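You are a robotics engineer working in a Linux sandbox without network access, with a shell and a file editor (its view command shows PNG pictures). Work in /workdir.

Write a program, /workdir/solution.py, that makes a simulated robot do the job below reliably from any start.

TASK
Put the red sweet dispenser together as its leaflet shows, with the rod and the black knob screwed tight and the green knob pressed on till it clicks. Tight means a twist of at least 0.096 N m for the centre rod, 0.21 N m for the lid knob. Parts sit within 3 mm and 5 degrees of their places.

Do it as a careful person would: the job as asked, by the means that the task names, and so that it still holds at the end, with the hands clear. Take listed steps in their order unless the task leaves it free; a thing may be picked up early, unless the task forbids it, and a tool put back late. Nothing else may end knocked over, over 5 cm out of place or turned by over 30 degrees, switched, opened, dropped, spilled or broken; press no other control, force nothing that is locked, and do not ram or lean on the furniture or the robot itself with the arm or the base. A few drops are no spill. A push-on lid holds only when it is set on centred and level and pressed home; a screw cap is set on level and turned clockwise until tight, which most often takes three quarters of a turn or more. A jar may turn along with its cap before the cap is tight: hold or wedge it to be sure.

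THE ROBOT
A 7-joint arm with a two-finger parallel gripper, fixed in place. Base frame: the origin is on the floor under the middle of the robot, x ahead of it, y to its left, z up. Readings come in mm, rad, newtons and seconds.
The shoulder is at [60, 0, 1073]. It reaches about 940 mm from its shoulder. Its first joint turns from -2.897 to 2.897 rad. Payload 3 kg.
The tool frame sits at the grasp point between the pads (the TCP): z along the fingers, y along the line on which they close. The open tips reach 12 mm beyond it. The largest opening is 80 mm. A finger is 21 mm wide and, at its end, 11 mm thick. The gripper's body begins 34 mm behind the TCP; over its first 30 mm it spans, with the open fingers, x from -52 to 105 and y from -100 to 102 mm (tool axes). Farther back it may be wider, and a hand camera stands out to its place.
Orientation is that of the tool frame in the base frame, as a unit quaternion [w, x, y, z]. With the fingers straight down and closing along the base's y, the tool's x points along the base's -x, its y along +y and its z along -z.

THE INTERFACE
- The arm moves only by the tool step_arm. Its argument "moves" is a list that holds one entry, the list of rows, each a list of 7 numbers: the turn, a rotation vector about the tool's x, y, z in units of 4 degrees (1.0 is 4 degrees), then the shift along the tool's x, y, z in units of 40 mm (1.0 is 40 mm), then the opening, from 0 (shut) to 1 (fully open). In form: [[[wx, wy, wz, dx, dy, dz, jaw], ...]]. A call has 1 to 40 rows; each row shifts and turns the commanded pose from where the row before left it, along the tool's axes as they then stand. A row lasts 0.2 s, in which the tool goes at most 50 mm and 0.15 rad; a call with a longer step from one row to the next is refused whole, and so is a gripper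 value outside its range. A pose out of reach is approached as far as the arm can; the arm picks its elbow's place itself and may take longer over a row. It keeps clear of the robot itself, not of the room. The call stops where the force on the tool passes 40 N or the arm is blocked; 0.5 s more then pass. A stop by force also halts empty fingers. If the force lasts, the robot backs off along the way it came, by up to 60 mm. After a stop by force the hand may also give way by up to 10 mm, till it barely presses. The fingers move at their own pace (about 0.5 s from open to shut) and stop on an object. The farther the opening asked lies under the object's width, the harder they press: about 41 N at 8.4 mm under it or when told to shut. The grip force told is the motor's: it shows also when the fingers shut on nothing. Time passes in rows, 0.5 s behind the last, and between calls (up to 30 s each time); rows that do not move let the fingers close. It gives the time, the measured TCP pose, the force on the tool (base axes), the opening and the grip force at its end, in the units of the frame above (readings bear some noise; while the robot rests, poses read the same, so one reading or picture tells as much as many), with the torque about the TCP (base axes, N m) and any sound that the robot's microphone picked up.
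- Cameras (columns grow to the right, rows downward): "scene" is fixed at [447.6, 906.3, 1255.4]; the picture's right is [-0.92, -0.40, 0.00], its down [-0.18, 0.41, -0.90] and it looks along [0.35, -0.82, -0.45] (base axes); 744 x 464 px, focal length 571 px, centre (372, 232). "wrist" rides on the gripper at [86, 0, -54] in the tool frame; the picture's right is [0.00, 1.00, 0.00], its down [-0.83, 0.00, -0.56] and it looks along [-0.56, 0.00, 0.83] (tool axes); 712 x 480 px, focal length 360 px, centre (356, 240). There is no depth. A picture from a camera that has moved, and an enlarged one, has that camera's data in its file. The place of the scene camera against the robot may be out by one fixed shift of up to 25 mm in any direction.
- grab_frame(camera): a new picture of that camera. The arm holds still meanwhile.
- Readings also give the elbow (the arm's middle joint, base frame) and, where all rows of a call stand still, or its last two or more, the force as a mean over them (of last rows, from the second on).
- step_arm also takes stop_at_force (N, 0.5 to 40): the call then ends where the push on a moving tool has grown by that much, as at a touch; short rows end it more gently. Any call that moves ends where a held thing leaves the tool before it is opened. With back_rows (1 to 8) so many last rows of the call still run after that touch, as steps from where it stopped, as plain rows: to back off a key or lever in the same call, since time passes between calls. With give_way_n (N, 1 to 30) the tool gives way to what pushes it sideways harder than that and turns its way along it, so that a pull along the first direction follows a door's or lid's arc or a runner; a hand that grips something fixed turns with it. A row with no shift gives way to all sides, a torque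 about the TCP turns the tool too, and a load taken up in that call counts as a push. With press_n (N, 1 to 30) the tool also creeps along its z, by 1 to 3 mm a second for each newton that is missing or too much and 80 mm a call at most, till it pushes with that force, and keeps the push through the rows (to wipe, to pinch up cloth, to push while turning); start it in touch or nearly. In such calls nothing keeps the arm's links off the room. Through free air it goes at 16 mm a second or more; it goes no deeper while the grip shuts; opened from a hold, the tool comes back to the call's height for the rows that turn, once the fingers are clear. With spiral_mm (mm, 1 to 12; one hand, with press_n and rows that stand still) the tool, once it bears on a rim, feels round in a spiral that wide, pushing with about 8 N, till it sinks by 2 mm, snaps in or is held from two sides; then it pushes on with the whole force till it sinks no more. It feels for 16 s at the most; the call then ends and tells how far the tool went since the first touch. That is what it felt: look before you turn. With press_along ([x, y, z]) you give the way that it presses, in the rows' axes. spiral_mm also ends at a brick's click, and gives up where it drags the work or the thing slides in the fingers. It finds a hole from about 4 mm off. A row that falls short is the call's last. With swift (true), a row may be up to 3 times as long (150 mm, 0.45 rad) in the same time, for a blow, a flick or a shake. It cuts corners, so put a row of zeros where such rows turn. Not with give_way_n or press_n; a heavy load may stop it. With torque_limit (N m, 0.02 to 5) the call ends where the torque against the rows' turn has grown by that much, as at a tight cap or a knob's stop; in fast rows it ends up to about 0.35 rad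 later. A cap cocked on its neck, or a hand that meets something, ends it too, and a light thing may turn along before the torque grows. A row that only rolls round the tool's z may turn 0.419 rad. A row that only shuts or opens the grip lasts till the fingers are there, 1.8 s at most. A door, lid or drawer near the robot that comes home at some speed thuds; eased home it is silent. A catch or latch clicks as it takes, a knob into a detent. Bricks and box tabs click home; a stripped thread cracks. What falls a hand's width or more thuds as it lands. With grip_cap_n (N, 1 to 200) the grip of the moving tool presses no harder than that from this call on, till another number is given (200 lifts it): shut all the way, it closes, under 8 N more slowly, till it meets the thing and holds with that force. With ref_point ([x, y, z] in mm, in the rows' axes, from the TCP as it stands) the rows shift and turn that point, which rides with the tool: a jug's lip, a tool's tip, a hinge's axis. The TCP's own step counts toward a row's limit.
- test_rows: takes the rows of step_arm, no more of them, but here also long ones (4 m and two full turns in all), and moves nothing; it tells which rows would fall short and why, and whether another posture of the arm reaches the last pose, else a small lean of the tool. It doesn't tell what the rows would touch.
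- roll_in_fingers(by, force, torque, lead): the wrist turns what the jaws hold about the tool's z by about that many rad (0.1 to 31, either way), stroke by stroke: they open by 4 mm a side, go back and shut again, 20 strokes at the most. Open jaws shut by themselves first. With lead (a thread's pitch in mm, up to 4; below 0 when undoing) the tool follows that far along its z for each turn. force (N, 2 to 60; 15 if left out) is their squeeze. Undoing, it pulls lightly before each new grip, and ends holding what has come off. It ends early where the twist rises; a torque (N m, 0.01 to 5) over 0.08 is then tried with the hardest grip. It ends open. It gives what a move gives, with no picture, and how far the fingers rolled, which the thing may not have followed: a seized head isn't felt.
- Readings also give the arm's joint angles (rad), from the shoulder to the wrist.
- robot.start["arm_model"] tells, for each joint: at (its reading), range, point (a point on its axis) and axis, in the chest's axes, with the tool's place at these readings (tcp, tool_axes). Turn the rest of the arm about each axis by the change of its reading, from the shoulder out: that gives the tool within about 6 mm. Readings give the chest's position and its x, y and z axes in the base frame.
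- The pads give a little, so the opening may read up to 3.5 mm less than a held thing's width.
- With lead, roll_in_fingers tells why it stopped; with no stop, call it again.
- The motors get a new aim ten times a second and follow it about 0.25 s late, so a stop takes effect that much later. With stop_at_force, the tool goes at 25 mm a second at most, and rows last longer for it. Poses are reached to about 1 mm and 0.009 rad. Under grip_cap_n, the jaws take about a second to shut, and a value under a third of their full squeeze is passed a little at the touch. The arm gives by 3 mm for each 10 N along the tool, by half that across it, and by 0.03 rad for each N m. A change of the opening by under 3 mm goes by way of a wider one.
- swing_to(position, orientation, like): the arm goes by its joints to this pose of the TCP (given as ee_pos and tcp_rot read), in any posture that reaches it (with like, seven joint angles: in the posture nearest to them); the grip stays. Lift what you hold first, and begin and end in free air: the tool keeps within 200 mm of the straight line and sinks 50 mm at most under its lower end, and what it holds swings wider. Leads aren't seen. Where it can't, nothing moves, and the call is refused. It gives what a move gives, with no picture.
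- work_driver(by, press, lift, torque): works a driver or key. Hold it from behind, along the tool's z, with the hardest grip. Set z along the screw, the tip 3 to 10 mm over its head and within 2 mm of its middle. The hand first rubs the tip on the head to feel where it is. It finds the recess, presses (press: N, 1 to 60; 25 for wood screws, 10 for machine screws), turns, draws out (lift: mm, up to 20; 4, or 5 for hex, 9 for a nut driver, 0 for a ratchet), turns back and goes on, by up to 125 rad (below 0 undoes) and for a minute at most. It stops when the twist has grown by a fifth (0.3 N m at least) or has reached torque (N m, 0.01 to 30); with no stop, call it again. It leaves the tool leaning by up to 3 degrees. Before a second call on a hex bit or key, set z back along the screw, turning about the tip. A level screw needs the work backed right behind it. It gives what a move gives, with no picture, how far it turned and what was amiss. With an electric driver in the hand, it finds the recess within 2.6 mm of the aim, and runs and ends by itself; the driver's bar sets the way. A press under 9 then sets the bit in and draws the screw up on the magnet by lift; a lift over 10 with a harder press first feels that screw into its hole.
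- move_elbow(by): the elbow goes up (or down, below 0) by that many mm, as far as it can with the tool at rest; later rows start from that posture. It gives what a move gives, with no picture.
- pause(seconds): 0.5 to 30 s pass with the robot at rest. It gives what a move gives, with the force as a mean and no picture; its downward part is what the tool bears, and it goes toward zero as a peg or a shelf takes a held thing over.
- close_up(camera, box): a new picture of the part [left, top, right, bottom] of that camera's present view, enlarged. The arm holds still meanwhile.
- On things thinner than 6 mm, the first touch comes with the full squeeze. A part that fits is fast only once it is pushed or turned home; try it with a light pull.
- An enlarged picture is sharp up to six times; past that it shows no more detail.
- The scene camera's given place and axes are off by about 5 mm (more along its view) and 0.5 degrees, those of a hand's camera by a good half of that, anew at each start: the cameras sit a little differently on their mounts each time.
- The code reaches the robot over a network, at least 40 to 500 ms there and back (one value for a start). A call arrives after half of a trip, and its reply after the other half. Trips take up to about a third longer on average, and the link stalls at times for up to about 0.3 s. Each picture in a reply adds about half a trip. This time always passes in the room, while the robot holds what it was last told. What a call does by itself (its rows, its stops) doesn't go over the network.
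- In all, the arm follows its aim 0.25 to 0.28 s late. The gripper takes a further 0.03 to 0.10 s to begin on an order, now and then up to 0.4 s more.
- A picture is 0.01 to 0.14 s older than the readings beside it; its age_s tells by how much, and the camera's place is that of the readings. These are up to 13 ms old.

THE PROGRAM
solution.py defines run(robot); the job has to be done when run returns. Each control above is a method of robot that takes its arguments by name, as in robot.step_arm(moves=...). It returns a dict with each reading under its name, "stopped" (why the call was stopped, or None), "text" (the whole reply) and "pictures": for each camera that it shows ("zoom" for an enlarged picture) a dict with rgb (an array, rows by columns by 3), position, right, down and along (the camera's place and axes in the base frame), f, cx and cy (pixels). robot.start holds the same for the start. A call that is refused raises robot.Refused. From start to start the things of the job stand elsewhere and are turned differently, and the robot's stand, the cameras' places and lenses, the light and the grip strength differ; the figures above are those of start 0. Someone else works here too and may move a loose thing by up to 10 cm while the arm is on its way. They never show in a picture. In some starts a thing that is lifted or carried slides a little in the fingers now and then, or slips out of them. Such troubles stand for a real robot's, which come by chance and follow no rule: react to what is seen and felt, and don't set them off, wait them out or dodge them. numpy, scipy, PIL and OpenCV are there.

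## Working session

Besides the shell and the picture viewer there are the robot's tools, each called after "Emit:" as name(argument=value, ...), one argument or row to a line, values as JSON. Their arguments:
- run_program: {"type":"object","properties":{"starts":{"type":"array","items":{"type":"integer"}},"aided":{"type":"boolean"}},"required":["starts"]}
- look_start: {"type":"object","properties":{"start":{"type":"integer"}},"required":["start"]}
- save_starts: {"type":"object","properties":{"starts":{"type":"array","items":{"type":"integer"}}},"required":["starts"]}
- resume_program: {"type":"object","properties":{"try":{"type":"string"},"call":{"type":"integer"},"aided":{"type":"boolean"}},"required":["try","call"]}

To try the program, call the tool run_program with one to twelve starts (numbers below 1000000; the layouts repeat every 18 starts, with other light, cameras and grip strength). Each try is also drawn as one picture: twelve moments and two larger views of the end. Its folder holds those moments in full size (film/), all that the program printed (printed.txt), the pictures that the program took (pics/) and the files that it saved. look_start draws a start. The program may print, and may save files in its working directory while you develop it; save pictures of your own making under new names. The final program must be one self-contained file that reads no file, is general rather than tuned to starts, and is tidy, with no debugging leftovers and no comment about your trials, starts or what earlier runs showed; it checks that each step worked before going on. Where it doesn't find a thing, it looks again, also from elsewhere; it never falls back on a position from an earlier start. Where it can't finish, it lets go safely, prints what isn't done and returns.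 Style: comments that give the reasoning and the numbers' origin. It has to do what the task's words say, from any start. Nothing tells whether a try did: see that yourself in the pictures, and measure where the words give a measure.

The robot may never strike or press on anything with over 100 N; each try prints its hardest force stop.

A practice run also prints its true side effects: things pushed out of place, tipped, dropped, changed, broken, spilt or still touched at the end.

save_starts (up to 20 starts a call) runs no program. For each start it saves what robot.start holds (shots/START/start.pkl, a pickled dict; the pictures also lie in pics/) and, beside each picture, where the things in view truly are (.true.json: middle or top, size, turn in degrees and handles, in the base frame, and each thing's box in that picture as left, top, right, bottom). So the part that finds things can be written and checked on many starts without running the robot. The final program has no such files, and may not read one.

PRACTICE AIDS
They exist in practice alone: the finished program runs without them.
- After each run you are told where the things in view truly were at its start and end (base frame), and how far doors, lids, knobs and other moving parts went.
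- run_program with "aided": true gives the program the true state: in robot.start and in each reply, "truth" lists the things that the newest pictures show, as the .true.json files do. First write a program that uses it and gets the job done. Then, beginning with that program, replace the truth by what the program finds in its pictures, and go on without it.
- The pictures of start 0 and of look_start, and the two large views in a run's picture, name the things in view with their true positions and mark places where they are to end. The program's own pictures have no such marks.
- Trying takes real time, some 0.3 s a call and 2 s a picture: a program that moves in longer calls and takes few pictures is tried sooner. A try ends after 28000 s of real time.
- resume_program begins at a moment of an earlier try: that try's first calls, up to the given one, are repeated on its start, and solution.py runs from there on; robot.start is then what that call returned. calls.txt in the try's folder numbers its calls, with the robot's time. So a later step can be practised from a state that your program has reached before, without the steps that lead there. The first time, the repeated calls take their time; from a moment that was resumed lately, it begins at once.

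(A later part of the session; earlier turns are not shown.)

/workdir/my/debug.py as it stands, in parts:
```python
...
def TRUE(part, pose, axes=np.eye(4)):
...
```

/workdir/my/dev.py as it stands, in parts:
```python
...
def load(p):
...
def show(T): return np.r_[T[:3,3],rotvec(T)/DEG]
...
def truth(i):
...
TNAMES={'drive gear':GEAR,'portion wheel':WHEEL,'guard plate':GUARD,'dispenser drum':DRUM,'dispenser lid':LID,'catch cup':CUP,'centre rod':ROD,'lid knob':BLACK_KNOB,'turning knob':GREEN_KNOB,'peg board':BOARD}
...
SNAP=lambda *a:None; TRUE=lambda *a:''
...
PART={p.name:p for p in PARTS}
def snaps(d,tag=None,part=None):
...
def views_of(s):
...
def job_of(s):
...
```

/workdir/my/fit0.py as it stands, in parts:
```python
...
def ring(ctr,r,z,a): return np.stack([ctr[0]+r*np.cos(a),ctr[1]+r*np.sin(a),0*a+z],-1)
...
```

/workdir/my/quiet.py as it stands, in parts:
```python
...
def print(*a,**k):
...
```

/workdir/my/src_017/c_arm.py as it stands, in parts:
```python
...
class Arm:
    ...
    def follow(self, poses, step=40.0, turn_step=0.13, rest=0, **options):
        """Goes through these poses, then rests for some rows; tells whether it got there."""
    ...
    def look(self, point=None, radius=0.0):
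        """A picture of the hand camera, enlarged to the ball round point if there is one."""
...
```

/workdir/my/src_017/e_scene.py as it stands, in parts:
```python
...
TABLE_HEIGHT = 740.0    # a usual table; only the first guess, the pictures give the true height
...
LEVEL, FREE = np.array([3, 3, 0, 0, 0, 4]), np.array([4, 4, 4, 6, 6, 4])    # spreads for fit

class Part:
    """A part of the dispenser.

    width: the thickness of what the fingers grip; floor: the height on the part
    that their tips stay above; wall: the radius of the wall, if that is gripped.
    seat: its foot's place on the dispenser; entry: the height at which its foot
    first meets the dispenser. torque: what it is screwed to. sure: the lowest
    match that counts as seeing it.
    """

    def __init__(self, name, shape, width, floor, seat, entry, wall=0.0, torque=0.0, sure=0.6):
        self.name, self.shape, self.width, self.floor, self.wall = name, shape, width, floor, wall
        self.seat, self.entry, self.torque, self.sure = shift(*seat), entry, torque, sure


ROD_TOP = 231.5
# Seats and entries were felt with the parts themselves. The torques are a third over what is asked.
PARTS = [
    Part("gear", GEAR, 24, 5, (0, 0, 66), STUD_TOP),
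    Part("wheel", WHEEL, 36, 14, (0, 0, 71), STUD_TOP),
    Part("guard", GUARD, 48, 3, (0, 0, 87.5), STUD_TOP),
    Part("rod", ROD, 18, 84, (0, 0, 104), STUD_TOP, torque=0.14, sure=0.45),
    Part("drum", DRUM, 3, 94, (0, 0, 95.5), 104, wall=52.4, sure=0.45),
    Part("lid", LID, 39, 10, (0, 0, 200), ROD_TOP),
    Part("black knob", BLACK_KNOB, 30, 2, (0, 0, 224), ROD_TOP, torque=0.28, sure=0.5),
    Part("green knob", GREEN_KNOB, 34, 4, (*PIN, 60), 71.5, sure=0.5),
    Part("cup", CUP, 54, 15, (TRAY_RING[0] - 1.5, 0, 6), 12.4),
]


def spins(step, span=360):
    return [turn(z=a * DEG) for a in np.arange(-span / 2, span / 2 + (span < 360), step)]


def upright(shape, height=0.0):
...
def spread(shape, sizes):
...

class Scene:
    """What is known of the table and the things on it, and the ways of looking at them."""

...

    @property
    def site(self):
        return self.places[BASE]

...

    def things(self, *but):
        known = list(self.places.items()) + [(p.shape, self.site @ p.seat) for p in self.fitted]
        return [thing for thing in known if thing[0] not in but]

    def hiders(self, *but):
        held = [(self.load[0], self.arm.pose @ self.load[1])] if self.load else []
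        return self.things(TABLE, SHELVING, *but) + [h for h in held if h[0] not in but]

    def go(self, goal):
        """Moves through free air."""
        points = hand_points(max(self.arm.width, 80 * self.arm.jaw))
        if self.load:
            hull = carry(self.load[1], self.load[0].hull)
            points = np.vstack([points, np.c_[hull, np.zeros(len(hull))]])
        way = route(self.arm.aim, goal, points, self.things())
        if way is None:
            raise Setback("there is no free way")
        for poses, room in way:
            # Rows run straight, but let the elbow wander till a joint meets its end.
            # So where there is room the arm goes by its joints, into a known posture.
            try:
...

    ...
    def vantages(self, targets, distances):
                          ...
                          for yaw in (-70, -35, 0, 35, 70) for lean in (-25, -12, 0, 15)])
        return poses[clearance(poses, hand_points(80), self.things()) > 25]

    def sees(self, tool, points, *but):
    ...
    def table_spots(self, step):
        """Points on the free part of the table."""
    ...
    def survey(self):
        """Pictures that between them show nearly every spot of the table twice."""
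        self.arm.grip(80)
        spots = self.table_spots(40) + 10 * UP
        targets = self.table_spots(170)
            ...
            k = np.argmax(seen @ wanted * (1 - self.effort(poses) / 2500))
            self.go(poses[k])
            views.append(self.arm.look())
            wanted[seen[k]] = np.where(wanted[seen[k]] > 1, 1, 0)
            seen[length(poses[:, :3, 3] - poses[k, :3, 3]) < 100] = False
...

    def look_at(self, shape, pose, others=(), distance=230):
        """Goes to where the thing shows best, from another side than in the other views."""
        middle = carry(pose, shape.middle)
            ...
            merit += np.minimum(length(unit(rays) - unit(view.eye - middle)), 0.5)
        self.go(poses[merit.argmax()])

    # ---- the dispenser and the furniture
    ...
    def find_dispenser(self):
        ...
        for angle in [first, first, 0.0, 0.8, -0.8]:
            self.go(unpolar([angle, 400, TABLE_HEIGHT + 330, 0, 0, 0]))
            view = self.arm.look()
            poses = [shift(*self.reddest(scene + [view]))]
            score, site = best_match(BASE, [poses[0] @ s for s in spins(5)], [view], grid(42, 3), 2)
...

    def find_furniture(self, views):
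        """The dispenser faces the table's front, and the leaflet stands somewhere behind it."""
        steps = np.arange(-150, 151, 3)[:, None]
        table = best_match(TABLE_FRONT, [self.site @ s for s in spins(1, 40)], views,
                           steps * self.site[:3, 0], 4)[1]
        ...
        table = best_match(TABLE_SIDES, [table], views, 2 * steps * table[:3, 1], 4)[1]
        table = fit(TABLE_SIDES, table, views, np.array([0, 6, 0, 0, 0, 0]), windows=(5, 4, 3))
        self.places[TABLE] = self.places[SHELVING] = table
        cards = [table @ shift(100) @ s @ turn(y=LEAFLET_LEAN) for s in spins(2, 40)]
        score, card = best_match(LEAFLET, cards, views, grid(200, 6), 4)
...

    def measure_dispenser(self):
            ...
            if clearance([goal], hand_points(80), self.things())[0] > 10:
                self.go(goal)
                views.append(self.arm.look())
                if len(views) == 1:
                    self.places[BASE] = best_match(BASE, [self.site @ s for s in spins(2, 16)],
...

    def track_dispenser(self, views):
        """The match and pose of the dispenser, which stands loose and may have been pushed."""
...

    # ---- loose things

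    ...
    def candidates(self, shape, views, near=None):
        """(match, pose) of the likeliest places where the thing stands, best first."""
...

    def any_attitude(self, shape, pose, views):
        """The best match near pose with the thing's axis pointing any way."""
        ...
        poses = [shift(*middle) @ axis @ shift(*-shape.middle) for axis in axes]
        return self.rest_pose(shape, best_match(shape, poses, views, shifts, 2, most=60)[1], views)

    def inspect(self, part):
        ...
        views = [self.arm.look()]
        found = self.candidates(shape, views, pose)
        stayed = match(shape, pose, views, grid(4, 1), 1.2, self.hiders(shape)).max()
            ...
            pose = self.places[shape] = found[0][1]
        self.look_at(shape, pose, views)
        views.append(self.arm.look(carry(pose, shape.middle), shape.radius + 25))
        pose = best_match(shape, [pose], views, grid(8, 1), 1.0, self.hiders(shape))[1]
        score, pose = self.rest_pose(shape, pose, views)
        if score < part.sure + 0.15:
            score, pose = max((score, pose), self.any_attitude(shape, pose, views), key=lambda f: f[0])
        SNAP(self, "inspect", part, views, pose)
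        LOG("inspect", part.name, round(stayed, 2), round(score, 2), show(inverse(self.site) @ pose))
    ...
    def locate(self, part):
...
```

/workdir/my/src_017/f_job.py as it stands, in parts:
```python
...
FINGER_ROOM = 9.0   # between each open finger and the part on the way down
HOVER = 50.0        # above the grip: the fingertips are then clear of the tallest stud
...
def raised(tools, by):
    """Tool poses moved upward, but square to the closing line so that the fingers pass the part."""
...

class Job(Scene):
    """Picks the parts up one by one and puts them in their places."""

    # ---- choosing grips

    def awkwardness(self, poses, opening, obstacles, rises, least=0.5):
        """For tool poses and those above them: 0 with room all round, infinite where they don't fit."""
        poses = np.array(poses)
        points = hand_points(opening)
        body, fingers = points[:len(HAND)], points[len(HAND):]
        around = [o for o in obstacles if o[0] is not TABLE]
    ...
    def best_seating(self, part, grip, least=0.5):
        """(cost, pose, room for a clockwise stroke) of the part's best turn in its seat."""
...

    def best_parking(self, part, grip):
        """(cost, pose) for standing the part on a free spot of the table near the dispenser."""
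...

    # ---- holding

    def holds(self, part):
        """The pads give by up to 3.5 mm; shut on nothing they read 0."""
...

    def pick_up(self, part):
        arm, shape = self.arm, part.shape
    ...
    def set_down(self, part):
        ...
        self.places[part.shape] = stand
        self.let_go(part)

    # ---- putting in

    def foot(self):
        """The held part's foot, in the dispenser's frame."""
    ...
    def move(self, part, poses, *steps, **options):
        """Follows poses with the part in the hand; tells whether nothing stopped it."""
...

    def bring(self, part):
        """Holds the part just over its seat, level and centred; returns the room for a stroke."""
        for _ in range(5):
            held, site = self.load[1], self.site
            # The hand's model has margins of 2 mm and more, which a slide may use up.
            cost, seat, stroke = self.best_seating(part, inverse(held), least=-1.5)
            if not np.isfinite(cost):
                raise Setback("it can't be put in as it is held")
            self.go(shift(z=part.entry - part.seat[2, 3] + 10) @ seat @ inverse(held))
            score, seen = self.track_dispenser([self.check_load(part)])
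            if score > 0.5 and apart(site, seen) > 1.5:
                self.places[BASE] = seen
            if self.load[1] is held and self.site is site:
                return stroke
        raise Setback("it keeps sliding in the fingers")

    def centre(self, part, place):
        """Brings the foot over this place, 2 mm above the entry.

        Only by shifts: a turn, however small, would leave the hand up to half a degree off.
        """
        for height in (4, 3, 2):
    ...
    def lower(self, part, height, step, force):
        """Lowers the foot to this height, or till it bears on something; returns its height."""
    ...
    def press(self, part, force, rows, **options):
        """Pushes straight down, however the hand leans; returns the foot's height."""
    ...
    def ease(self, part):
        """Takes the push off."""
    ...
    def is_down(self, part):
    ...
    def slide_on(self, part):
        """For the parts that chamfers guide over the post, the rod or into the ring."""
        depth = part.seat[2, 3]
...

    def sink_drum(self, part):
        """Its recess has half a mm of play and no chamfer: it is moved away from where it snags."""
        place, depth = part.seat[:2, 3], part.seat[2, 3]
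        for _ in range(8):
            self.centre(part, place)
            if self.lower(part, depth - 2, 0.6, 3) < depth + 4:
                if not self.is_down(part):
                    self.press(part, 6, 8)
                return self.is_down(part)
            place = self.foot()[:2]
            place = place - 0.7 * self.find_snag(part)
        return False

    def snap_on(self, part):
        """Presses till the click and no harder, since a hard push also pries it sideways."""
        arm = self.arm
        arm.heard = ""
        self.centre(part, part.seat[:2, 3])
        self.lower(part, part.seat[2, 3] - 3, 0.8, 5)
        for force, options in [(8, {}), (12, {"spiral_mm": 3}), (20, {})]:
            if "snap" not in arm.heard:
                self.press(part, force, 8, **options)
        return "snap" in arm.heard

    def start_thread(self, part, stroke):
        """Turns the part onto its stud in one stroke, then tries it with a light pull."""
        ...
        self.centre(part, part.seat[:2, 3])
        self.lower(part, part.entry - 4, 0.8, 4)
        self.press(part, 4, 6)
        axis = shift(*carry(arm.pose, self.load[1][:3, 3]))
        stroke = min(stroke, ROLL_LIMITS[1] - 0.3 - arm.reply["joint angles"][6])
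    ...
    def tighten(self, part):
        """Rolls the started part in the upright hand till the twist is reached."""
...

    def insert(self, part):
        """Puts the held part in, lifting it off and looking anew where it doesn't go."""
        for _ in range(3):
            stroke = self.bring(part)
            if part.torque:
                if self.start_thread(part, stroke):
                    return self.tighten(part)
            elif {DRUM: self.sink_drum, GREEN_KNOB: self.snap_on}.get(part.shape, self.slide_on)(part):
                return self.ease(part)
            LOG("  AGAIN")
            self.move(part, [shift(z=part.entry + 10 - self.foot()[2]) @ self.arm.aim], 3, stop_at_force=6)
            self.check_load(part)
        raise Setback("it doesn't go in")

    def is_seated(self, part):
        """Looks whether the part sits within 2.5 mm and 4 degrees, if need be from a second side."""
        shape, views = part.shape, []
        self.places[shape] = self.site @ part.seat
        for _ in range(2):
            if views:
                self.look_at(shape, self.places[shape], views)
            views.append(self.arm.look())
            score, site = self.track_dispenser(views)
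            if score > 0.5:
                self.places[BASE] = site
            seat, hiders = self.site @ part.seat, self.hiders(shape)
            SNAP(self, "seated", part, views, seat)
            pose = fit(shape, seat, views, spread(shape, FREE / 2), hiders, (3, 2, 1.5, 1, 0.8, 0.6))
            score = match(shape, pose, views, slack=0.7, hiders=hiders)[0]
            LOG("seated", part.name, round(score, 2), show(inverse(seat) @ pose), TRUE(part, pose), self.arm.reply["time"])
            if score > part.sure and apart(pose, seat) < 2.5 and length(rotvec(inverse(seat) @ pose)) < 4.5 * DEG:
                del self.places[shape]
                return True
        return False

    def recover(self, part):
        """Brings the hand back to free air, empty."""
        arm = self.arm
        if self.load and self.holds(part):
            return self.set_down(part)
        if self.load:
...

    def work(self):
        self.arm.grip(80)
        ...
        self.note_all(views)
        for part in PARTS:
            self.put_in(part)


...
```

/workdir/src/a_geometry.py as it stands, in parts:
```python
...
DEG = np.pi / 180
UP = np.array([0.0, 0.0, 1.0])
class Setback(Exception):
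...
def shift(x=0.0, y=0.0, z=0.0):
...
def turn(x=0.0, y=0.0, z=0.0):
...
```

```bash
cd /workdir; python3 - <<'E'
def sub(path, old, new):
    s=open(path).read(); assert s.count(old)==1,(path,old,s.count(old)); open(path,'w').write(s.replace(old,new))
def cut(path, start, end, new):
    s=open(path).read(); a=s.index(start); b=s.index(end,a) if end else len(s); open(path,'w').write(s[:a]+new+s[b:])
S='src/e_scene.py'
cut(S,'class Part:','def spins(','''class Part:
    """A part of the dispenser.

    width: the thickness of what the fingers grip; floor: the height on the part
    that their tips stay above; wall: the radius of the wall, if that is gripped.
    seat: its foot's place on the dispenser; entry: the height at which its foot
    first meets the dispenser. thread: the height at which its thread catches;
    torque: what it is screwed to. sure: the lowest match that counts as seeing it.
    """

    def __init__(self, name, shape, width, floor, seat, entry, wall=0.0, thread=0.0, torque=0.0,
                 sure=0.6):
        self.name, self.shape, self.width, self.floor, self.wall = name, shape, width, floor, wall
        self.seat, self.entry, self.sure = shift(*seat), entry, sure
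        self.thread, self.torque = thread, torque


ROD_TOP = 231.5
# Seats and entries were felt with the parts themselves. The gear and the drum are held high, so
# that the palm clears the rim and the rod. The torques are a quarter or more over what is asked.
PARTS = [
    Part("gear", GEAR, 24, 7, (0, 0, 66), STUD_TOP),
    Part("wheel", WHEEL, 36, 14, (0, 0, 71), STUD_TOP),
    Part("guard", GUARD, 48, 3, (0, 0, 87.5), STUD_TOP),
    Part("rod", ROD, 18, 84, (0, 0, 104), STUD_TOP, thread=111, torque=0.14, sure=0.45),
    Part("drum", DRUM, 3, 95, (0, 0, 95.5), 104, wall=52.4, sure=0.45),
    Part("lid", LID, 39, 10, (0, 0, 200), ROD_TOP),
    Part("black knob", BLACK_KNOB, 30, 2, (0, 0, 224), ROD_TOP, thread=227.5, torque=0.27, sure=0.5),
    Part("green knob", GREEN_KNOB, 34, 4, (*PIN, 60), 71.5, sure=0.5),
    Part("cup", CUP, 54, 15, (*TRAY_RING, 8), 12.4),
]


''')
cut(S,'''    @property
    def assembly(self):''','''        if way is None:''','''    def things(self, *but):
        known = list(self.places.items()) + [(p.shape, self.site @ p.seat) for p in self.fitted]
        return [thing for thing in known if thing[0] not in but]

    def hiders(self, *but):
        held = [(self.load[0], self.arm.pose @ self.load[1])] if self.load else []
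        return self.things(TABLE, *but) + [h for h in held if h[0] not in but]

    def bulk(self):
        """Points on the hand and on what it holds."""
        points = hand_points(max(self.arm.width, 80 * self.arm.jaw))
        if self.load:
            hull = carry(self.load[1], self.load[0].hull)
            points = np.vstack([points, np.c_[hull, np.zeros(len(hull))]])
        return points

    def go(self, goal):
        """Moves through free air."""
        way = route(self.arm.aim, goal, self.bulk(), self.things())
''')
sub(S,'''        return poses[clearance(poses, hand_points(80), self.things()) > 25]
''','''        points = self.bulk() if self.load else hand_points(80)
        return poses[clearance(poses, points, self.things()) > 25]

    def look_from(self, vantage, *ball):
        """A picture from there, past open fingers unless they hold something."""
        self.go(vantage)
        if not self.load and self.arm.jaw < 1:
            self.arm.grip(80)
        return self.arm.look(*ball)
''')
sub(S,'''        self.arm.grip(80)
        spots = self.table_spots(40) + 10 * UP''','''        spots = self.table_spots(40) + 10 * UP''')
sub(S,'''            self.go(poses[k])
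            views.append(self.arm.look())
''','''            views.append(self.look_from(poses[k]))
''')
sub(S,'''    def look_at(self, shape, pose, others=(), distance=230):
        """Goes to where the thing shows best, from another side than in the other views."""''',
'''    def look_at(self, shape, pose, others=(), margin=None, distance=230):
        """A picture from where the thing shows best, and from another side than the other views.

        With a margin (mm) it is enlarged to the thing and that much round it.
        """''')
sub(S,'''        self.go(poses[merit.argmax()])
''','''        return self.look_from(poses[merit.argmax()], *([middle, shape.radius + margin] if margin else []))
''')
sub(S,'''            self.go(unpolar([angle, 400, TABLE_HEIGHT + 330, 0, 0, 0]))
            view = self.arm.look()
''','''            view = self.look_from(overview(angle))
''')
sub(S,'''class Scene:''','''def overview(angle):
    """A drawn-in tool pose at this bearing, 85 mm above the finished dispenser."""
    return unpolar([angle, 400, TABLE_HEIGHT + 330, 0, 0, 0])


class Scene:''')
cut(S,'''        steps = np.arange(-150, 151, 3)[:, None]
        table = best''','''        table = fit(TABLE_SIDES''','''        table = self.site
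        # Lines on the floor look like the table's front edge, so the nearest clear edge counts.
        for ahead in range(100, -151, -50):
            score, pose = best_match(TABLE_FRONT, [self.site @ s for s in spins(1, 40)], views,
                                     np.arange(ahead, ahead + 51, 3)[:, None] * self.site[:3, 0], 4)
            if score > 0.7:
                table = fit(TABLE_FRONT, pose, views, np.array([6, 0, 0, 0, 0, 2]), windows=(6, 4, 3))
                break
        table = best_match(TABLE_SIDES, [table], views,
                           np.arange(-300, 301, 6)[:, None] * table[:3, 1], 4)[1]
''')
sub(S,'table @ shift(100) @ s @','table @ shift(100, 0, 5) @ s @')
sub(S,'''                self.go(goal)
                views.append(self.arm.look())
''','''                views.append(self.look_from(goal))
''')
cut(S,'    def track_dispenser(','    # ---- loose things','''    def firm_parts(self):
        """The base and the fitted parts that have under 0.5 mm of play, as one shape; what hides it."""
        layers = [(BASE, 0)] + [(p.shape, p.seat[2, 3]) for p in self.fitted
                                if p.shape in (ROD, DRUM, LID, BLACK_KNOB)]
        return stacked(layers), self.hiders(*(shape for shape, _ in layers))

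    def track_dispenser(self, views):
        """Follows the dispenser, which stands loose, through small pushes.

        Tells whether it is still about there. A glance past a held part can
        tell that, but its many like rims make any wider search there unsafe.
        """
        shape, hiders = self.firm_parts()
        seen = fit(shape, self.site, views, np.array([2, 2, 0, 0, 0, 1]), hiders)
        before, after = (match(shape, pose, views, slack=0.4, hiders=hiders, most=1200, least=0.03)[0]
                         for pose in (self.site, seen))
        LOG("  site %.2f %.2f" % (before, after), show(inverse(self.site) @ seen)[[0, 1, 5]])
        if after > max(before + 0.06, 0.5):
            self.places[BASE] = seen
        return max(before, after) > 0.45

    def recover_dispenser(self):
        """Measures the dispenser anew from two sides, wherever within 110 mm it is now."""
        views, site = [], self.site
        for _ in range(2):
            views.append(self.look_at(self.firm_parts()[0], site, views, distance=280))
            shape, hiders = self.firm_parts()
            for reach, step, turns in [(111, 3, spins(4, 96)), (5, 0.7, spins(1, 6))]:
                site = best_match(shape, [site @ s for s in turns], views, grid(reach, step),
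                                  0.7 * step, hiders, 500)[1]
            site = fit(shape, site, views, np.array([2, 2, 0, 0, 0, 1]), hiders)
            old, new = (match(shape, pose, views, slack=0.5, hiders=hiders, most=1200, least=0.1)[0]
                        for pose in (self.site, site))
            LOG("  site anew %.2f %.2f" % (old, new), show(inverse(self.site) @ site)[[0, 1, 5]])
            if new > max(old + 0.02, 0.5):
                self.places[BASE] = site
            site = self.site
        SNAP(self, "anew", None, views, site)

''')
cut(S,'''        self.arm.grip(80)
        self.look_at(shape, pose)''','''        found = self.candidates(shape, views, pose)''','''        views = [self.look_at(shape, pose)]
''')
sub(S,'''        self.look_at(shape, pose, views)
        views.append(self.arm.look(carry(pose, shape.middle), shape.radius + 25))
''','''        views.append(self.look_at(shape, pose, views, margin=25))
''')
sub(S,'''        if score < part.sure + 0.15:
            score, pose = max((score, pose), self.any_attitude(shape, pose, views), key=lambda f: f[0])
''','''        if score < part.sure + 0.2 or tilt(pose) > 0:
            other = self.any_attitude(shape, pose, views)
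            score, pose = other if other[0] > score + 0.03 else (score, pose)
''')
sub(S,"def any_attitude(self, shape, pose, views):","def any_attitude(self, shape, pose, views):")
sub(S,"best_match(shape, poses, views, shifts, 2, most=60)[1], views)","best_match(shape, poses, views, shifts, 2, self.hiders(shape), 60)[1], views)")

J='src/f_job.py'
cut(J,'class Job(Scene):','    def awkwardness(','''class Job(Scene):
    """Picks the parts up one by one and puts them in their places."""

    def __init__(self, arm):
        super().__init__(arm)
        self.missed = []        # tool poses of grips that didn't work

    # ---- choosing grips

''')
cut(J,'    def best_parking(','    # ---- holding','''    def best_parking(self, part, grip, least=0.5):
        """(cost, pose) for standing the part on a free spot of the table near the dispenser.

        It may be let go at under half the slant at which it would tip over.
        """
        shape, spots = part.shape, self.table_spots(40)
        radius = shape.hull[:, 0].max()
        room = np.min([other.distance(carry(inverse(place), spots + 5 * UP))
                       for other, place in self.things(TABLE, shape)], 0) - radius
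        inside = (abs(carry(inverse(self.places[TABLE]), spots)[:, :2]) < TABLE.boxes[0, 1, :2] - 90).all(1)
        merit = np.where(inside & (room > 10),
                         room.clip(max=70) - 0.1 * length(spots - self.site[:3, 3]), -1e3)
        for slant in np.arange(0, 0.45 * np.arctan2(radius, shape.middle[2]), 12 * DEG):
            leaning = [shift(z=radius * np.sin(slant)) @ turn(*side * slant * grip[:3, 1])
                       for side in {np.sign(slant), -np.sign(slant)}]
            stands = [shift(*spots[k]) @ s @ attitude for k in np.argsort(-merit)[:6]
                      for s in spins(30) for attitude in leaning]
            cost = 5 * slant + self.awkwardness(np.array(stands) @ grip, part.width + 8,
                                                self.things(shape), (0, HOVER), least)
            if np.isfinite(cost.min()):
                break
        return cost.min(), stands[cost.argmin()]

    def grips(self, part, pose, lean):
        """Tool poses all round the part, leaning about the line on which the fingers close.

        A round grip allows any such lean. The drum's axis is kept on the side
        where the palm is flatter.
        """
        floor = part.floor if part.wall or abs(lean) <= 45 * DEG else min(part.floor, part.shape.middle[2] - 10)
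        height = max(floor, 2) + 1.5 + 11.5 * np.cos(lean) + 10.5 * abs(np.sin(lean))
        tools = pose @ np.array(spins(10)) @ shift(0, part.wall, height) @ hand(0, lean)
        # On a part that lies, the fingertips are drawn back from the table, by 8 mm at most.
        lowest = tools[:, 2, 3] + 11.5 * tools[:, 2, 2] - 10.5 * abs(tools[:, 2, 0])
        tools[:, 2, 3] += (self.site[2, 3] + 2 - lowest).clip(0, 8)
        return tools

    def choose_grip(self, part, pose, ending):
        """(cost, tool pose) of the grip that best suits both where the part is and where it goes."""
        best = (np.inf, None)
        for lean in sorted(np.arange(-90, 91, 5) * DEG, key=abs):
            leaning = abs(lean) * (5 if part.torque and ending == self.best_seating else 1.5)
            if leaning > best[0] or abs(lean) > tilt(pose) + 46 * DEG:
                break
            tools = self.grips(part, pose, lean)
            cost = leaning + self.awkwardness(tools, part.width + 2 * FINGER_ROOM,
                                              self.things(part.shape), (0, 20, HOVER))
            for missed in self.missed:
                cost += [2 * (apart(t, missed) < 20 and length(rotvec(inverse(t) @ missed)) < 0.5)
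                         for t in tools]
            # Only the guard isn't round, so that it matters where round it the grip is.
            for k in np.argsort(cost)[:len(cost) if part.shape is GUARD else 1]:
                if cost[k] < best[0]:
                    total = cost[k] + ending(part, inverse(pose) @ tools[k])[0]
                    best = min(best, (total, tools[k]), key=lambda b: b[0])
        LOG("grip", part.name, ending.__name__, round(best[0], 2), best[1] is not None and polar(best[1]) / (DEG, 1, 1, DEG, DEG, DEG))
        return best

''')
cut(J,'    def pick_up(','    # ---- putting in','''    def pick_up(self, part, tool):
        """Grips the part with the tool at this pose, and lifts it."""
        arm, shape = self.arm, part.shape
        pose = self.places[shape]
        grip = inverse(pose) @ tool
        self.missed.append(tool)        # until it has worked
        self.go(raised(tool, HOVER))
        # A last look, in case it was moved while the arm was on its way.
        views = [arm.look(carry(pose, shape.middle), shape.radius + 15)]
        hiders = self.hiders(shape)
        seen = best_match(shape, [pose], views, grid(6, 0.5), 0.5, hiders)[1]
        seen = fit(shape, seen, views, spread(shape, LEVEL / 2), hiders, (1, 0.8, 0.6, 0.6))
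        score = match(shape, seen, views, slack=0.6, hiders=hiders)[0]
        SNAP(self, "last look", part, views, seen)
        LOG("last look", round(score, 2), show(inverse(pose) @ seen)[[0, 1, 5]], TRUE(part, seen))
        if score < part.sure:
            raise Setback("it isn't where it was")
        pose = self.places[shape] = seen
        arm.grip(part.width + 2 * FINGER_ROOM)
        arm.follow([raised(pose @ grip, 25), pose @ grip], 4, stop_at_force=5)
        if apart(arm.pose, pose @ grip) > 3:
            LOG("  met", show(inverse(pose @ grip) @ arm.pose), arm.force)
            raise Setback("the fingers met something")
        arm.grip(0)
        LOG("gripped", arm.width, arm.reply["grip_force"], arm.force, show(inverse(pose @ grip) @ arm.pose))
        if not self.holds(part):
            raise Setback("the fingers didn't shut on it")
        self.missed.pop()
        # The fingers centre what they grip.
        held = inverse(arm.pose) @ pose
        self.load = (shape, shift(y=-carry(held, grip[:3, 3])[1]) @ held)
        del self.places[shape]
        self.check_load(part)
        # No part weighs 3 N, so a pull of 6 N means that it is caught.
        start = arm.aim
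        if not self.move(part, [shift(z=40) @ start], 5, stop_at_force=6):
            self.move(part, [start], 3, stop_at_force=6)
            self.release(part)
            raise Setback("it didn't come up freely")

    def check_load(self, part):
        """Looks whether the part has slid in the fingers; returns the picture."""
        arm, shape = self.arm, part.shape
        if not self.holds(part):
            raise Setback("it slipped out of the fingers")
        view = arm.look(carry(arm.pose @ self.load[1], shape.middle), shape.radius + 60)
        pose, hiders = arm.pose @ self.load[1], self.hiders(shape, BASE, *(p.shape for p in self.fitted))
        SNAP(self, "load", part, [view], pose)
        before = score = match(shape, pose, [view], slack=0.4, hiders=hiders)[0]
        # Between two pads it mostly just shifts along them; a pivot has to fit clearly better.
        shifts = grid(15, 1, arm.pose[:3, 0], arm.pose[:3, 2])
        pivots = [arm.pose @ turn(y=a * DEG) @ self.load[1] for a in range(-30, 31, 2)]
        for rough in [pose] + [best_match(shape, p, [view], shifts, 0.6, hiders)[1] for p in ([pose], pivots)]:
            for _ in range(2):
                rough = fit(shape, rough, [view], spread(shape, FREE / 2), hiders, (1.5, 1.2, 1, 0.8, 0.6))
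            found = match(shape, rough, [view], slack=0.4, hiders=hiders)[0]
            if found > max(score + 0.1, part.sure):
                score, pose = found, rough
        LOG("  in hand %.2f %.2f" % (before, score), show(inverse(arm.pose) @ pose @ inverse(self.load[1])).round(1), TRUE(part, pose, arm.pose), "SLID" * int(score > before))
        if score > before:
            self.load = (shape, inverse(arm.pose) @ pose)
        return view

    def release(self, part):
        """Opens just enough for the narrow well, and draws the hand up."""
        arm = self.arm
        if self.load:
            self.places[part.shape], self.load = arm.pose @ self.load[1], None
        if arm.width < part.width + 5:
            arm.grip(part.width + 8)
        arm.follow([raised(arm.aim, HOVER)], 5, stop_at_force=8)
        if clearance([arm.aim], hand_points(80), self.things())[0] > 0:
            arm.grip(80)

    def set_down(self, part):
        """Stands the held part on the table, to be gripped anew."""
        self.check_load(part)
        grip = inverse(self.load[1])
        cost, stand = self.best_parking(part, grip, least=-1.5)
        if not np.isfinite(cost):
            raise Setback("there is no place to put it down")
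        self.go(shift(z=30) @ stand @ grip)
        self.check_load(part)
        self.move(part, [shift(z=5) @ stand @ inverse(self.load[1])], 4, stop_at_force=4)
        self.move(part, [shift(z=-10) @ self.arm.aim], 0.8, stop_at_force=2.5)
        LOG("  set down", show(inverse(self.site) @ self.arm.pose @ self.load[1]), self.arm.force)
        self.ease(part)
        self.release(part)
        self.places[part.shape] = shift(*stand[:2, 3], self.site[2, 3]) @ turn(z=heading(stand))

''')
cut(J,'    def bring(','    def centre(','''    def bring(self, part):
        """Holds the part just over its seat, level and centred; returns the room for a stroke."""
        # The cup waits a little in front of its place, clear of the chute.
        hover = shift(*(-6 if part.shape is CUP else 0) * self.site[:3, 0]
                      + (part.entry - part.seat[2, 3] + 10) * UP)
        doubted = False
        for _ in range(6):
            held, site = self.load[1], self.site
            # The hand's model has margins of 1 mm and more, which a slide may use up.
            cost, seat, stroke = self.best_seating(part, inverse(held), least=-1)
            if not np.isfinite(cost):
                raise Setback("it can't be put in as it is held")
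            self.go(hover @ seat @ inverse(held))
            if not self.track_dispenser([self.check_load(part)]) and not doubted:
                self.recover_dispenser()
                doubted = True
            elif self.load[1] is held and apart(self.site, site) < 2:
                return stroke
        raise Setback("it keeps sliding in the fingers")

''')
sub(J,'''        """For the parts that chamfers guide over the post, the rod or into the ring."""''','''        """For the parts that chamfers guide over the post or the rod."""''')
cut(J,'    def sink_drum(','    def snap_on(','''    def sink_drum(self, part):
        """Its recess has half a mm of play and no chamfer: a ring of places is tried round it."""
        depth = part.seat[2, 3]
        for place in [(0, 0)] + [0.9 * np.array([np.cos(a), np.sin(a)]) for a in np.arange(5) * 144 * DEG]:
            self.centre(part, place)
            if self.lower(part, depth - 2, 0.6, 3) < depth + 4:
                if not self.is_down(part):
                    self.press(part, 6, 8)
                return self.is_down(part)
        return False

    def stand_cup(self, part):
        """The chute overhangs its place by 1.5 mm, so it goes down in front, within the ring's play."""
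        place, depth = part.seat[:2, 3], part.seat[2, 3]
        self.centre(part, place - (1.5, 0))
        if self.lower(part, depth + 1, 1, 4) < depth + 3:
            self.move(part, [shift(*self.site[:3, :2] @ (place - self.foot()[:2])) @ self.arm.aim], 1,
                      stop_at_force=3)
            self.lower(part, depth - 2, 0.6, 3)
        return self.is_down(part)

''')
sub(J,'''        return "snap" in arm.heard
''','''        return "snap" in arm.heard.split("pop")[-1]
''')
sub(J,'''        self.lower(part, part.entry - 4, 0.8, 4)
        self.press(part, 4, 6)
''','''        self.lower(part, part.thread - 4, 0.8, 4)
        if self.press(part, 4, 6) > part.thread + 2.5:      # it stands on the stud's end
            if self.press(part, 5, 8, spiral_mm=3) > part.thread + 2.5:
                return False
''')
cut(J,'    def insert(','    def work(','''    def insert(self, part):
        """Puts the held part in, lifting it off and looking anew where it doesn't go."""
        way_in = {DRUM: self.sink_drum, GREEN_KNOB: self.snap_on, CUP: self.stand_cup}
        for attempt in range(3):
            if attempt:
                self.check_load(part)
                self.recover_dispenser()
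            stroke = self.bring(part)
            if part.torque:
                if self.start_thread(part, stroke):
                    return self.tighten(part)
            elif way_in.get(part.shape, self.slide_on)(part):
                return self.ease(part)
            LOG("  AGAIN")
            start = self.arm.aim
            if not self.move(part, [shift(z=part.entry + 10 - self.foot()[2]) @ start], 2, stop_at_force=6):
                # It has taken hold after all, and pulling on would lift the dispenser.
                self.move(part, [start], 2, stop_at_force=6)
                return self.tighten(part) if part.torque else None
        raise Setback("it doesn't go in")

    def is_seated(self, part):
        """Looks whether the part sits within 2.5 mm and 4.5 degrees, if need be from other sides."""
        shape = part.shape
        self.places[shape] = self.site @ part.seat
        views = [self.arm.look()]
        for attempt in range(2):
            if attempt:
                self.recover_dispenser()
                views.append(self.look_at(shape, self.site @ part.seat, views, margin=60))
            else:
                self.track_dispenser(views)
            seat, hiders = self.site @ part.seat, self.hiders(shape)
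            SNAP(self, "seated", part, views, seat)
            pose = fit(shape, seat, views, spread(shape, FREE / 2), hiders, (3, 2, 1.5, 1, 0.8, 0.6))
            score = match(shape, pose, views, slack=0.7, hiders=hiders)[0]
            LOG("seated", part.name, round(score, 2), show(inverse(seat) @ pose), TRUE(part, pose), self.arm.reply["time"])
            if score > part.sure and apart(pose, seat) < 2.5 and length(rotvec(inverse(seat) @ pose)) < 4.5 * DEG:
                del self.places[shape]
                return True
        return False

    # ---- the steps

    def free_hand(self, part):
        """Brings the hand back to free air, empty."""
        arm = self.arm
        if self.load and self.holds(part):
            return self.set_down(part)
        if self.load:       # what slipped out is sought below the hand
            self.places[part.shape] = shift(*(arm.pose @ self.load[1])[:2, 3], self.site[2, 3])
            self.load = None
        if clearance([arm.aim], self.bulk(), self.things())[0] < 10:
            self.release(part)

    def move_aside(self, part):
        """Stands the part upright on a free spot."""
        cost, tool = self.choose_grip(part, self.places[part.shape], self.best_parking)
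        if tool is None:
            raise Setback("no grip suits it")
        self.pick_up(part, tool)
        self.set_down(part)

    def put_in(self, part):
        """A part that leans, lies, or can't be gripped as its seat needs, is stood elsewhere first."""
        pose = self.locate(part)
        tool = self.choose_grip(part, pose, self.best_seating)[1] if tilt(pose) < 6 * DEG else None
        if tool is None:
            self.move_aside(part)
            raise Setback("it can't be gripped as its seat needs")
        self.pick_up(part, tool)
        self.insert(part)
        self.release(part)
        if not self.is_seated(part):
            raise Setback("it isn't in its place")
        self.fitted.append(part)

    def shut_in(self, part):
        """Whether the part would be out of the hand's reach with the parts before it fitted."""
        before = PARTS[:PARTS.index(part)]
        then = Job(self.arm)
        then.fitted = before
        then.places = {shape: pose for shape, pose in self.places.items()
                       if all(shape is not p.shape for p in before)}
        return part.shape in then.places and then.choose_grip(
            part, then.places[part.shape], then.best_parking)[0] > 3

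    def fetch_out(self, part):
        self.locate(part)
        if self.shut_in(part):
            self.move_aside(part)

    def persist(self, step, part):
        """Does the step; after a setback it frees the hand and begins anew from what it sees."""
        for attempt in range(7):
            try:
                if attempt:
                    self.free_hand(part)
                return step(part)
            except Setback as setback:
                LOG("SETBACK", part.name, setback, self.arm.width, show(inverse(self.site) @ self.arm.pose)[:3], self.arm.reply["time"])
                trouble = setback
        raise trouble

''')
sub(J,'''        self.arm.grip(80)
        first =''','''        first =''')
sub(J,'''        for part in PARTS:
            self.put_in(part)
''','''        for k, part in enumerate(PARTS):
            if part.shape is ROD:       # from here on the dispenser is tall
                for later in filter(self.shut_in, PARTS[k + 1:]):
                    self.persist(self.fetch_out, later)
            self.persist(self.put_in, part)
        self.go(overview(bearing(self.site[:3, 3])))
''')
E
sed -i 's/self.let_go(/self.release(/' src/f_job.py; grep -n "let_go\|assembly" src/*.py
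cat > my/t33.py <<'E'
exec(open('my/dev.py').read())
import time
# tracking on all recorded hover / seated views with the true (calibrated) site
LOG=lambda *a: L.append(a)
for st in map(int,sys.argv[1].split(',')):
    d='runs/017_start%d'%st; S=snaps(d); cal=[s for s in S if s['tag']=='calibrated'][0]['pose']; prev=None; out=[]
    for s in S:
        if s['tag'] not in('seated','load'): continue
        if s['tag']=='load' and length(carry(inverse(cal),s['pose'][:3,3])[:2]-PART[s['part']].seat[:2,3])>15: continue
        if prev==(s['tag'],s['part']): continue
        prev=(s['tag'],s['part'])
        J=job_of(s); V=views_of(s); J.places[BASE]=cal; L=[]
        if s['tag']=='seated': J.places[PART[s['part']].shape]=cal@PART[s['part']].seat
        ok=J.track_dispenser(V[:1]); a=L[0]
        J.places[BASE]=cal@shift(14,-9); L=[]; ok2=J.track_dispenser(V[:1])
        out.append('%s/%s%s %.1f|%s%s'%(s['part'][:3],s['tag'][0],a[0][6:],length(a[1][:2]),L[0][0][-4:],'!'*(not ok)+'?'*int(ok2)))
    print(st,'; '.join(out))
E
export OMP_NUM_THREADS=1 OPENBLAS_NUM_THREADS=1; (timeout 550 python3 -u my/t33.py 16,1,3,4,5 > /tmp/a.txt 2>&1 &) ; timeout 550 python3 -u my/t33.py 8,9,14,15,17; sleep 5; cat /tmp/a.txt
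```

```text
8 gea/l 0.90 0.90 0.1|0.21; gea/s 0.91 0.91 0.3|0.33; whe/l 0.89 0.89 0.1|0.27; whe/s 0.91 0.91 0.1|0.34; gua/l 0.86 0.87 0.3|0.36; gua/s 0.90 0.91 0.4|0.48?; rod/l 0.92 0.91 0.3|0.49?; rod/s 0.91 0.92 0.4|0.43; dru/l 0.83 0.85 0.4|0.25; dru/s 0.84 0.84 0.2|0.24; lid/l 0.93 0.92 0.1|0.48?; lid/s 0.95 0.95 0.2|0.38; bla/l 0.82 0.89 0.4|0.37
9 gea/l 0.93 0.93 0.2|0.23; gea/s 0.92 0.92 0.1|0.29; whe/l 0.89 0.89 0.3|0.23; whe/s 0.90 0.91 0.2|0.32; gua/l 0.88 0.89 0.3|0.28; gua/s 0.92 0.92 0.1|0.30; rod/l 0.91 0.91 0.3|0.46?; rod/s 0.92 0.92 0.1|0.41; dru/l 0.76 0.79 0.4|0.22; dru/s 0.84 0.85 0.3|0.23; lid/l 0.90 0.91 0.3|0.31; lid/s 0.90 0.90 0.2|0.45?; bla/l 0.87 0.90 0.5|0.36
14 gea/l 0.88 0.89 0.2|0.21; gea/s 0.89 0.89 0.1|0.30; whe/l 0.86 0.86 0.1|0.26; whe/s 0.90 0.90 0.2|0.32; gua/l 0.88 0.88 0.1|0.36; gua/s 0.91 0.90 0.2|0.34; rod/l 0.91 0.91 0.5|0.47?; rod/s 0.91 0.91 0.5|0.31; dru/l 0.83 0.83 0.1|0.25; dru/s 0.81 0.81 0.2|0.25; lid/l 0.86 0.88 0.2|0.39; lid/s 0.94 0.94 0.3|0.39
15 gea/l 0.89 0.89 0.2|0.25; gea/s 0.90 0.91 0.1|0.34; whe/l 0.86 0.86 0.1|0.27; whe/s 0.89 0.90 0.2|0.35; gua/l 0.84 0.84 0.0|0.30; gua/s 0.89 0.90 0.1|0.29; rod/l 0.88 0.88 0.2|0.44; rod/s 0.90 0.89 0.4|0.33; dru/l 0.82 0.82 0.3|0.21; dru/s 0.82 0.82 0.4|0.23; lid/l 0.85 0.85 0.5|0.32; lid/s 0.87 0.87 0.2|0.29; bla/l 0.93 0.94 0.5|0.13
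17 gea/l 0.91 0.91 0.1|0.23; gea/s 0.91 0.92 0.4|0.34; whe/l 0.90 0.90 0.3|0.27; whe/s 0.91 0.91 0.1|0.37; gua/l 0.86 0.86 0.2|0.28; gua/s 0.91 0.91 0.2|0.29; rod/l 0.91 0.91 0.3|0.47?; rod/s 0.92 0.92 0.4|0.34; dru/l 0.83 0.83 0.0|0.22
16 gea/l 0.91 0.91 0.1|0.24; gea/s 0.92 0.92 0.2|0.34; whe/l 0.89 0.90 0.2|0.31; whe/s 0.91 0.91 0.0|0.38; gua/l 0.88 0.88 0.3|0.41; gua/s 0.88 0.89 0.3|0.41; rod/l 0.91 0.91 0.2|0.43; rod/s 0.92 0.92 0.1|0.34; dru/l 0.82 0.84 0.5|0.22; dru/s 0.83 0.83 0.2|0.23; lid/l 0.91 0.92 0.3|0.42; lid/s 0.93 0.94 0.3|0.31; bla/l 0.93 0.93 0.3|0.23; bla/s 0.91 0.91 0.5|0.30; gre/l 0.88 0.88 0.2|0.60?; gre/s 0.81 0.83 1.3|0.52?; cup/l 0.77 0.73 0.4|0.19; cup/s 0.67 0.66 0.2|0.42
1 gea/l 0.89 0.90 0.2|0.25; gea/s 0.91 0.91 0.1|0.32; whe/l 0.87 0.87 0.2|0.30; whe/s 0.90 0.90 0.1|0.38; gua/l 0.89 0.89 0.3|0.34; gua/s 0.90 0.90 0.3|0.51?; rod/l 0.90 0.91 0.4|0.48?; rod/s 0.91 0.91 0.3|0.30; dru/l 0.84 0.85 0.4|0.26; dru/s 0.81 0.81 0.3|0.27; lid/l 0.87 0.87 0.2|0.24; lid/s 0.92 0.91 0.3|0.41; bla/l 0.46 0.46 0.2|0.22
3 gea/l 0.90 0.90 0.2|0.25; gea/s 0.91 0.91 0.0|0.33; whe/l 0.88 0.88 0.1|0.28; whe/s 0.90 0.90 0.2|0.34; gua/l 0.85 0.86 0.3|0.33; gua/s 0.88 0.89 0.3|0.42; rod/l 0.91 0.91 0.1|0.45?; rod/s 0.93 0.92 0.1|0.34; dru/l 0.84 0.84 0.2|0.25; dru/s 0.81 0.80 0.3|0.25; lid/l 0.85 0.86 0.3|0.24; lid/s 0.93 0.94 0.3|0.37; lid/l 0.87 0.89 0.3|0.24; lid/s 0.89 0.89 0.2|0.43; bla/l 0.88 0.89 0.1|0.35
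4 gea/l 0.90 0.90 0.0|0.25; gea/s 0.92 0.92 0.1|0.29; whe/l 0.89 0.89 0.1|0.33; whe/s 0.92 0.92 0.2|0.34; gua/l 0.90 0.90 0.2|0.28; gua/s 0.93 0.93 0.2|0.33; rod/l 0.93 0.93 0.1|0.55?; rod/s 0.93 0.93 0.0|0.31; dru/l 0.84 0.84 0.1|0.32; dru/s 0.84 0.85 0.2|0.29; lid/l 0.85 0.85 0.1|0.23; lid/s 0.92 0.91 0.3|0.39; bla/l 0.91 0.90 0.5|0.47?
5 gea/l 0.89 0.89 0.2|0.27; gea/s 0.90 0.90 0.0|0.33; whe/l 0.88 0.87 0.1|0.29; whe/s 0.89 0.90 0.2|0.37; gua/l 0.84 0.85 0.3|0.31; gua/s 0.91 0.91 0.1|0.32; rod/l 0.89 0.90 0.4|0.43; rod/s 0.91 0.91 0.1|0.34; dru/l 0.71 0.71 0.2|0.23; dru/s 0.80 0.80 0.3|0.24; lid/l 0.93 0.93 0.3|0.42; lid/s 0.93 0.93 0.2|0.38; bla/l 0.89 0.88 0.1|0.29
```

```bash
cd /workdir; sed -i 's/if after > max(before + 0.06, 0.5):/if after > max(before + 0.04, 0.65):/; s/return max(before, after) > 0.45/return max(before, after) > 0.62/; s/if new > max(old + 0.02, 0.5):/if new > max(old + 0.02, 0.62):/' src/e_scene.py; cat my/t22.py | head -40; python3 - <<'E'
exec(open('/workdir/my/dev.py').read())
for st in (0,1,2,3,4,5,8,9,14,15,16,17):
    s=snaps('/workdir/runs/017_start%d'%st,'inspect')[0]; P=s['places']; print(st,show(inverse(P['base'])@P['leaflet']).round(), show(inverse(P['base'])@P['table']).round())
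E
```

```text
exec(open('/workdir/my/dev.py').read())
import time
for d in sys.argv[1:]:
  for s in snaps(d,'inspect'):
    J=job_of(s); part=PART[s['part']]; J.arm.width=80; J.arm.jaw=1; t=time.time()
    try: g=J.choose_grip(part,s['pose'])
    except Setback as e: print(part.name,e); continue
    c,seat,st=J.best_seating(part,g); c2,stand=J.best_parking(part,g)
    w=route(J.arm.aim,raised(s['pose']@g,HOVER),hand_points(80),J.things())
    print('   ',part.name,round(c,2),round(st,1),round(c2,2),show(inverse(J.site)@stand)[:2],w and [(len(p),round(r)) for p,r in w],round(time.time()-t,1))
0 [174. -34.   4.   0.  30.   0.] [ 85. -18.   0.   0.   0.  -0.]
1 [159. -29.   5.  -0.  30.   1.] [ 86. -17.   0.   0.   0.  -0.]
2 [169.  -4.   5.  -0.  30.   1.] [ 86. -17.   0.   0.   0.  -0.]
3 [159.   9.   5.   0.  30.  -1.] [ 86. -20.   0.   0.   0.  -0.]
4 [168. -20.   5.  -0.  30.   0.] [ 87. -18.   0.   0.   0.   0.]
5 [160. -66.   5.  -1.  30.   2.] [ 87. -20.   0.   0.   0.   0.]
8 [165. -32.   5.  -0.  30.   2.] [ 87. -17.   0.   0.   0.  -0.]
9 [172. -12.   5.  -0.  30.   1.] [ 87. -18.   0.   0.   0.  -0.]
14 [171. -24.   5.   0.  30.  -1.] [ 86. -20.   0.   0.   0.  -0.]
15 [162.   8.   3.  -1.  29.   2.] [ 86. -20.   0.   0.   0.  -1.]
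16 [154. -28.   5.   0.  30.  -1.] [-80. -29.   0.   0.   0.   3.]
17 [160.  -0.   5.   0.  30.  -1.] [ 87. -17.   0.   0.   0.  -0.]
```

```bash
cd /workdir; cat > my/t34.py <<'E'
exec(open('my/dev.py').read())
import time
LOG=lambda *a: None
class A: pass
def world(i):
    t=truth(i); a=A(); a.width=80; a.jaw=1; J=Job(a); site=t['site']
    J.places={BASE:site,TABLE:site@shift(86,-18),SHELVING:site@shift(86,-18),LEAFLET:site@shift(160,-20,5)@turn(y=30*DEG)}
    for n,sh in TNAMES.items():
        if n in t: J.places[sh]=t[n]
    a.aim=a.pose=overview(bearing(site[:3,3])); return J
if __name__=='__main__':
  for i in map(int,sys.argv[1].split(',')):
    J=world(i); out=[]; t0=time.time()
    for k,p in enumerate(PARTS):
        if p.shape is ROD: out.append('shut:%s'%[q.name for q in PARTS[k+1:] if J.shut_in(q)])
        if p.shape in J.places:
            pose=J.places[p.shape]; c,tool=J.choose_grip(p,pose,J.best_seating)
            if tool is None:
                c,tool=J.choose_grip(p,pose,J.best_parking); out.append('%s PARK %.1f'%(p.name[:3],c))
            else:
                g=inverse(pose)@tool; c2,seat,st=J.best_seating(p,g)
                w=route(J.arm.aim,raised(tool,HOVER),hand_points(80),J.things())
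                J.load=(p.shape,inverse(g)); del J.places[p.shape]; J.arm.width=p.width; J.arm.jaw=0
                hv=shift(*(-6 if p.shape is CUP else 0)*J.site[:3,0]+(p.entry-p.seat[2,3]+10)*UP)@seat@g
                w2=route(shift(z=40)@tool,hv,J.bulk(),J.things()); J.load=None; J.arm.width=80; J.arm.jaw=1; J.arm.aim=raised(seat@g,HOVER)
                out.append('%s %.1f/%d%s%s'%(p.name[:3],c,round(polar(tool)[4]/DEG),' NOWAY1'*(w is None),' NOWAY2'*(w2 is None)))
            J.places.pop(p.shape,None)
        else: out.append(p.name[:3]+' ?')
        J.fitted.append(p)
    print(i,'; '.join(out),round(time.time()-t0))
E
export OMP_NUM_THREADS=1 OPENBLAS_NUM_THREADS=1; (timeout 560 python3 -u my/t34.py 0,1,2,3,4,5,6,7,8 > /tmp/a.txt 2>&1 &) ; timeout 560 python3 -u my/t34.py 9,10,11,12,13,14,15,16,17; sleep 10; cat /tmp/a.txt
```

```text
9 gea 0.4/0; whe 0.2/0; gua 0.3/0; shut:[]; rod 0.4/0; dru 0.6/0; lid 0.1/5; bla 0.8/0; gre 2.6/-25; cup 0.8/-25 36
10 gea 0.5/0; whe 0.2/0; gua 0.3/0; shut:[]; rod 0.4/0; dru 1.0/-25; lid 0.4/10; bla 2.0/0; gre 1.4/-35; cup 0.7/-25 43
11 gea 0.5/0; whe 0.2/0; gua 0.2/0; shut:['black knob']; rod 0.5/0; dru 0.5/0; lid 0.4/15; bla PARK inf; gre 3.7/-30; cup 0.7/-25 51
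12 gea 0.5/0; whe 0.2/0; gua 0.4/0; shut:[]; rod 0.4/0; dru 0.6/0; lid 0.6/15; bla 0.6/0; gre 1.4/-35 NOWAY1 NOWAY2; cup 1.0/-30 65
13 gea 0.4/0; whe 0.2/0; gua 0.2/0; shut:[]; rod 0.4/0; dru 0.9/-20; lid 0.0/0; bla 1.0/0; gre 1.4/-35 NOWAY1 NOWAY2; cup 0.7/-25 49
14 gea 0.5/0; whe 0.2/0; gua 0.4/0; shut:['black knob']; rod 0.5/0; dru 0.6/0; lid 0.4/10; bla PARK inf; gre 2.8/-25; cup 0.7/-25 40
15 gea 0.4/0; whe 0.2/0; gua 0.5/0; shut:[]; rod 0.4/0; dru 0.5/0; lid 0.6/15; bla 1.3/0; gre 2.2/-35; cup 0.7/-25 54
16 gea 0.5/0; whe 0.2/0; gua 0.4/0; shut:[]; rod 0.4/0; dru 0.6/0; lid 0.8/20; bla 0.7/0; gre 1.4/-45 NOWAY1 NOWAY2; cup 0.7/-25 60
17 gea 0.4/0; whe 0.2/0; gua 0.3/0; shut:[]; rod 0.9/5; dru 0.5/0; lid 0.5/15; bla 0.6/0; gre 3.2/-25; cup 0.8/-25 46
0 gea 1.4/20; whe 0.2/0; gua 0.3/0; shut:['black knob']; rod 0.9/-5; dru 1.2/-30; lid 0.7/20; bla PARK inf; gre 2.5/-30; cup 0.7/-25 40
1 gea 0.4/0; whe 0.2/0; gua 0.5/0; shut:[]; rod 0.4/0; dru 0.8/-10; lid 0.0/0; bla 3.9/20; gre 2.5/-30; cup 0.8/-25 40
2 gea 0.4/0; whe 0.2/0; gua 0.4/0; shut:[]; rod 0.7/0; dru 0.8/-10; lid 0.4/10; bla 0.6/0; gre 3.5/-20; cup 0.9/-25 57
3 gea 0.5/0; whe 0.2/0; gua 0.4/0; shut:[]; rod 0.4/0; dru 0.5/0; lid 0.0/0; bla 0.6/0; gre 2.5/-30; cup 0.7/-25 46
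4 gea 0.6/0; whe 0.2/0; gua 0.8/-10; shut:[]; rod 0.4/0; dru 0.5/0; lid 0.1/0; bla 0.7/0; gre 2.9/-20; cup 0.8/-25 36
5 gea 0.4/0; whe 0.2/0; gua 0.3/0; shut:[]; rod 0.4/0; dru 0.5/0; lid 0.4/15; bla 0.7/0; gre 2.7/-30; cup 0.8/-25 56
6 gea 0.4/0; whe 0.2/0; gua 0.3/0; shut:['black knob', 'green knob']; rod 0.7/0; dru 0.5/0; lid 0.5/15; bla PARK inf; gre PARK inf; cup 0.7/-25 42
7 gea 0.5/0; whe 0.2/0; gua 0.3/0; shut:[]; rod 0.4/0; dru 0.9/-20; lid 0.5/10; bla 0.6/0; gre 3.1/-25; cup 0.7/-25 40
8 gea 0.5/0; whe 0.2/0; gua 0.5/0; shut:[]; rod 0.4/0; dru 0.5/0; lid 0.3/10; bla 0.6/0; gre 2.8/-20; cup 0.8/-25 NOWAY2 43
```

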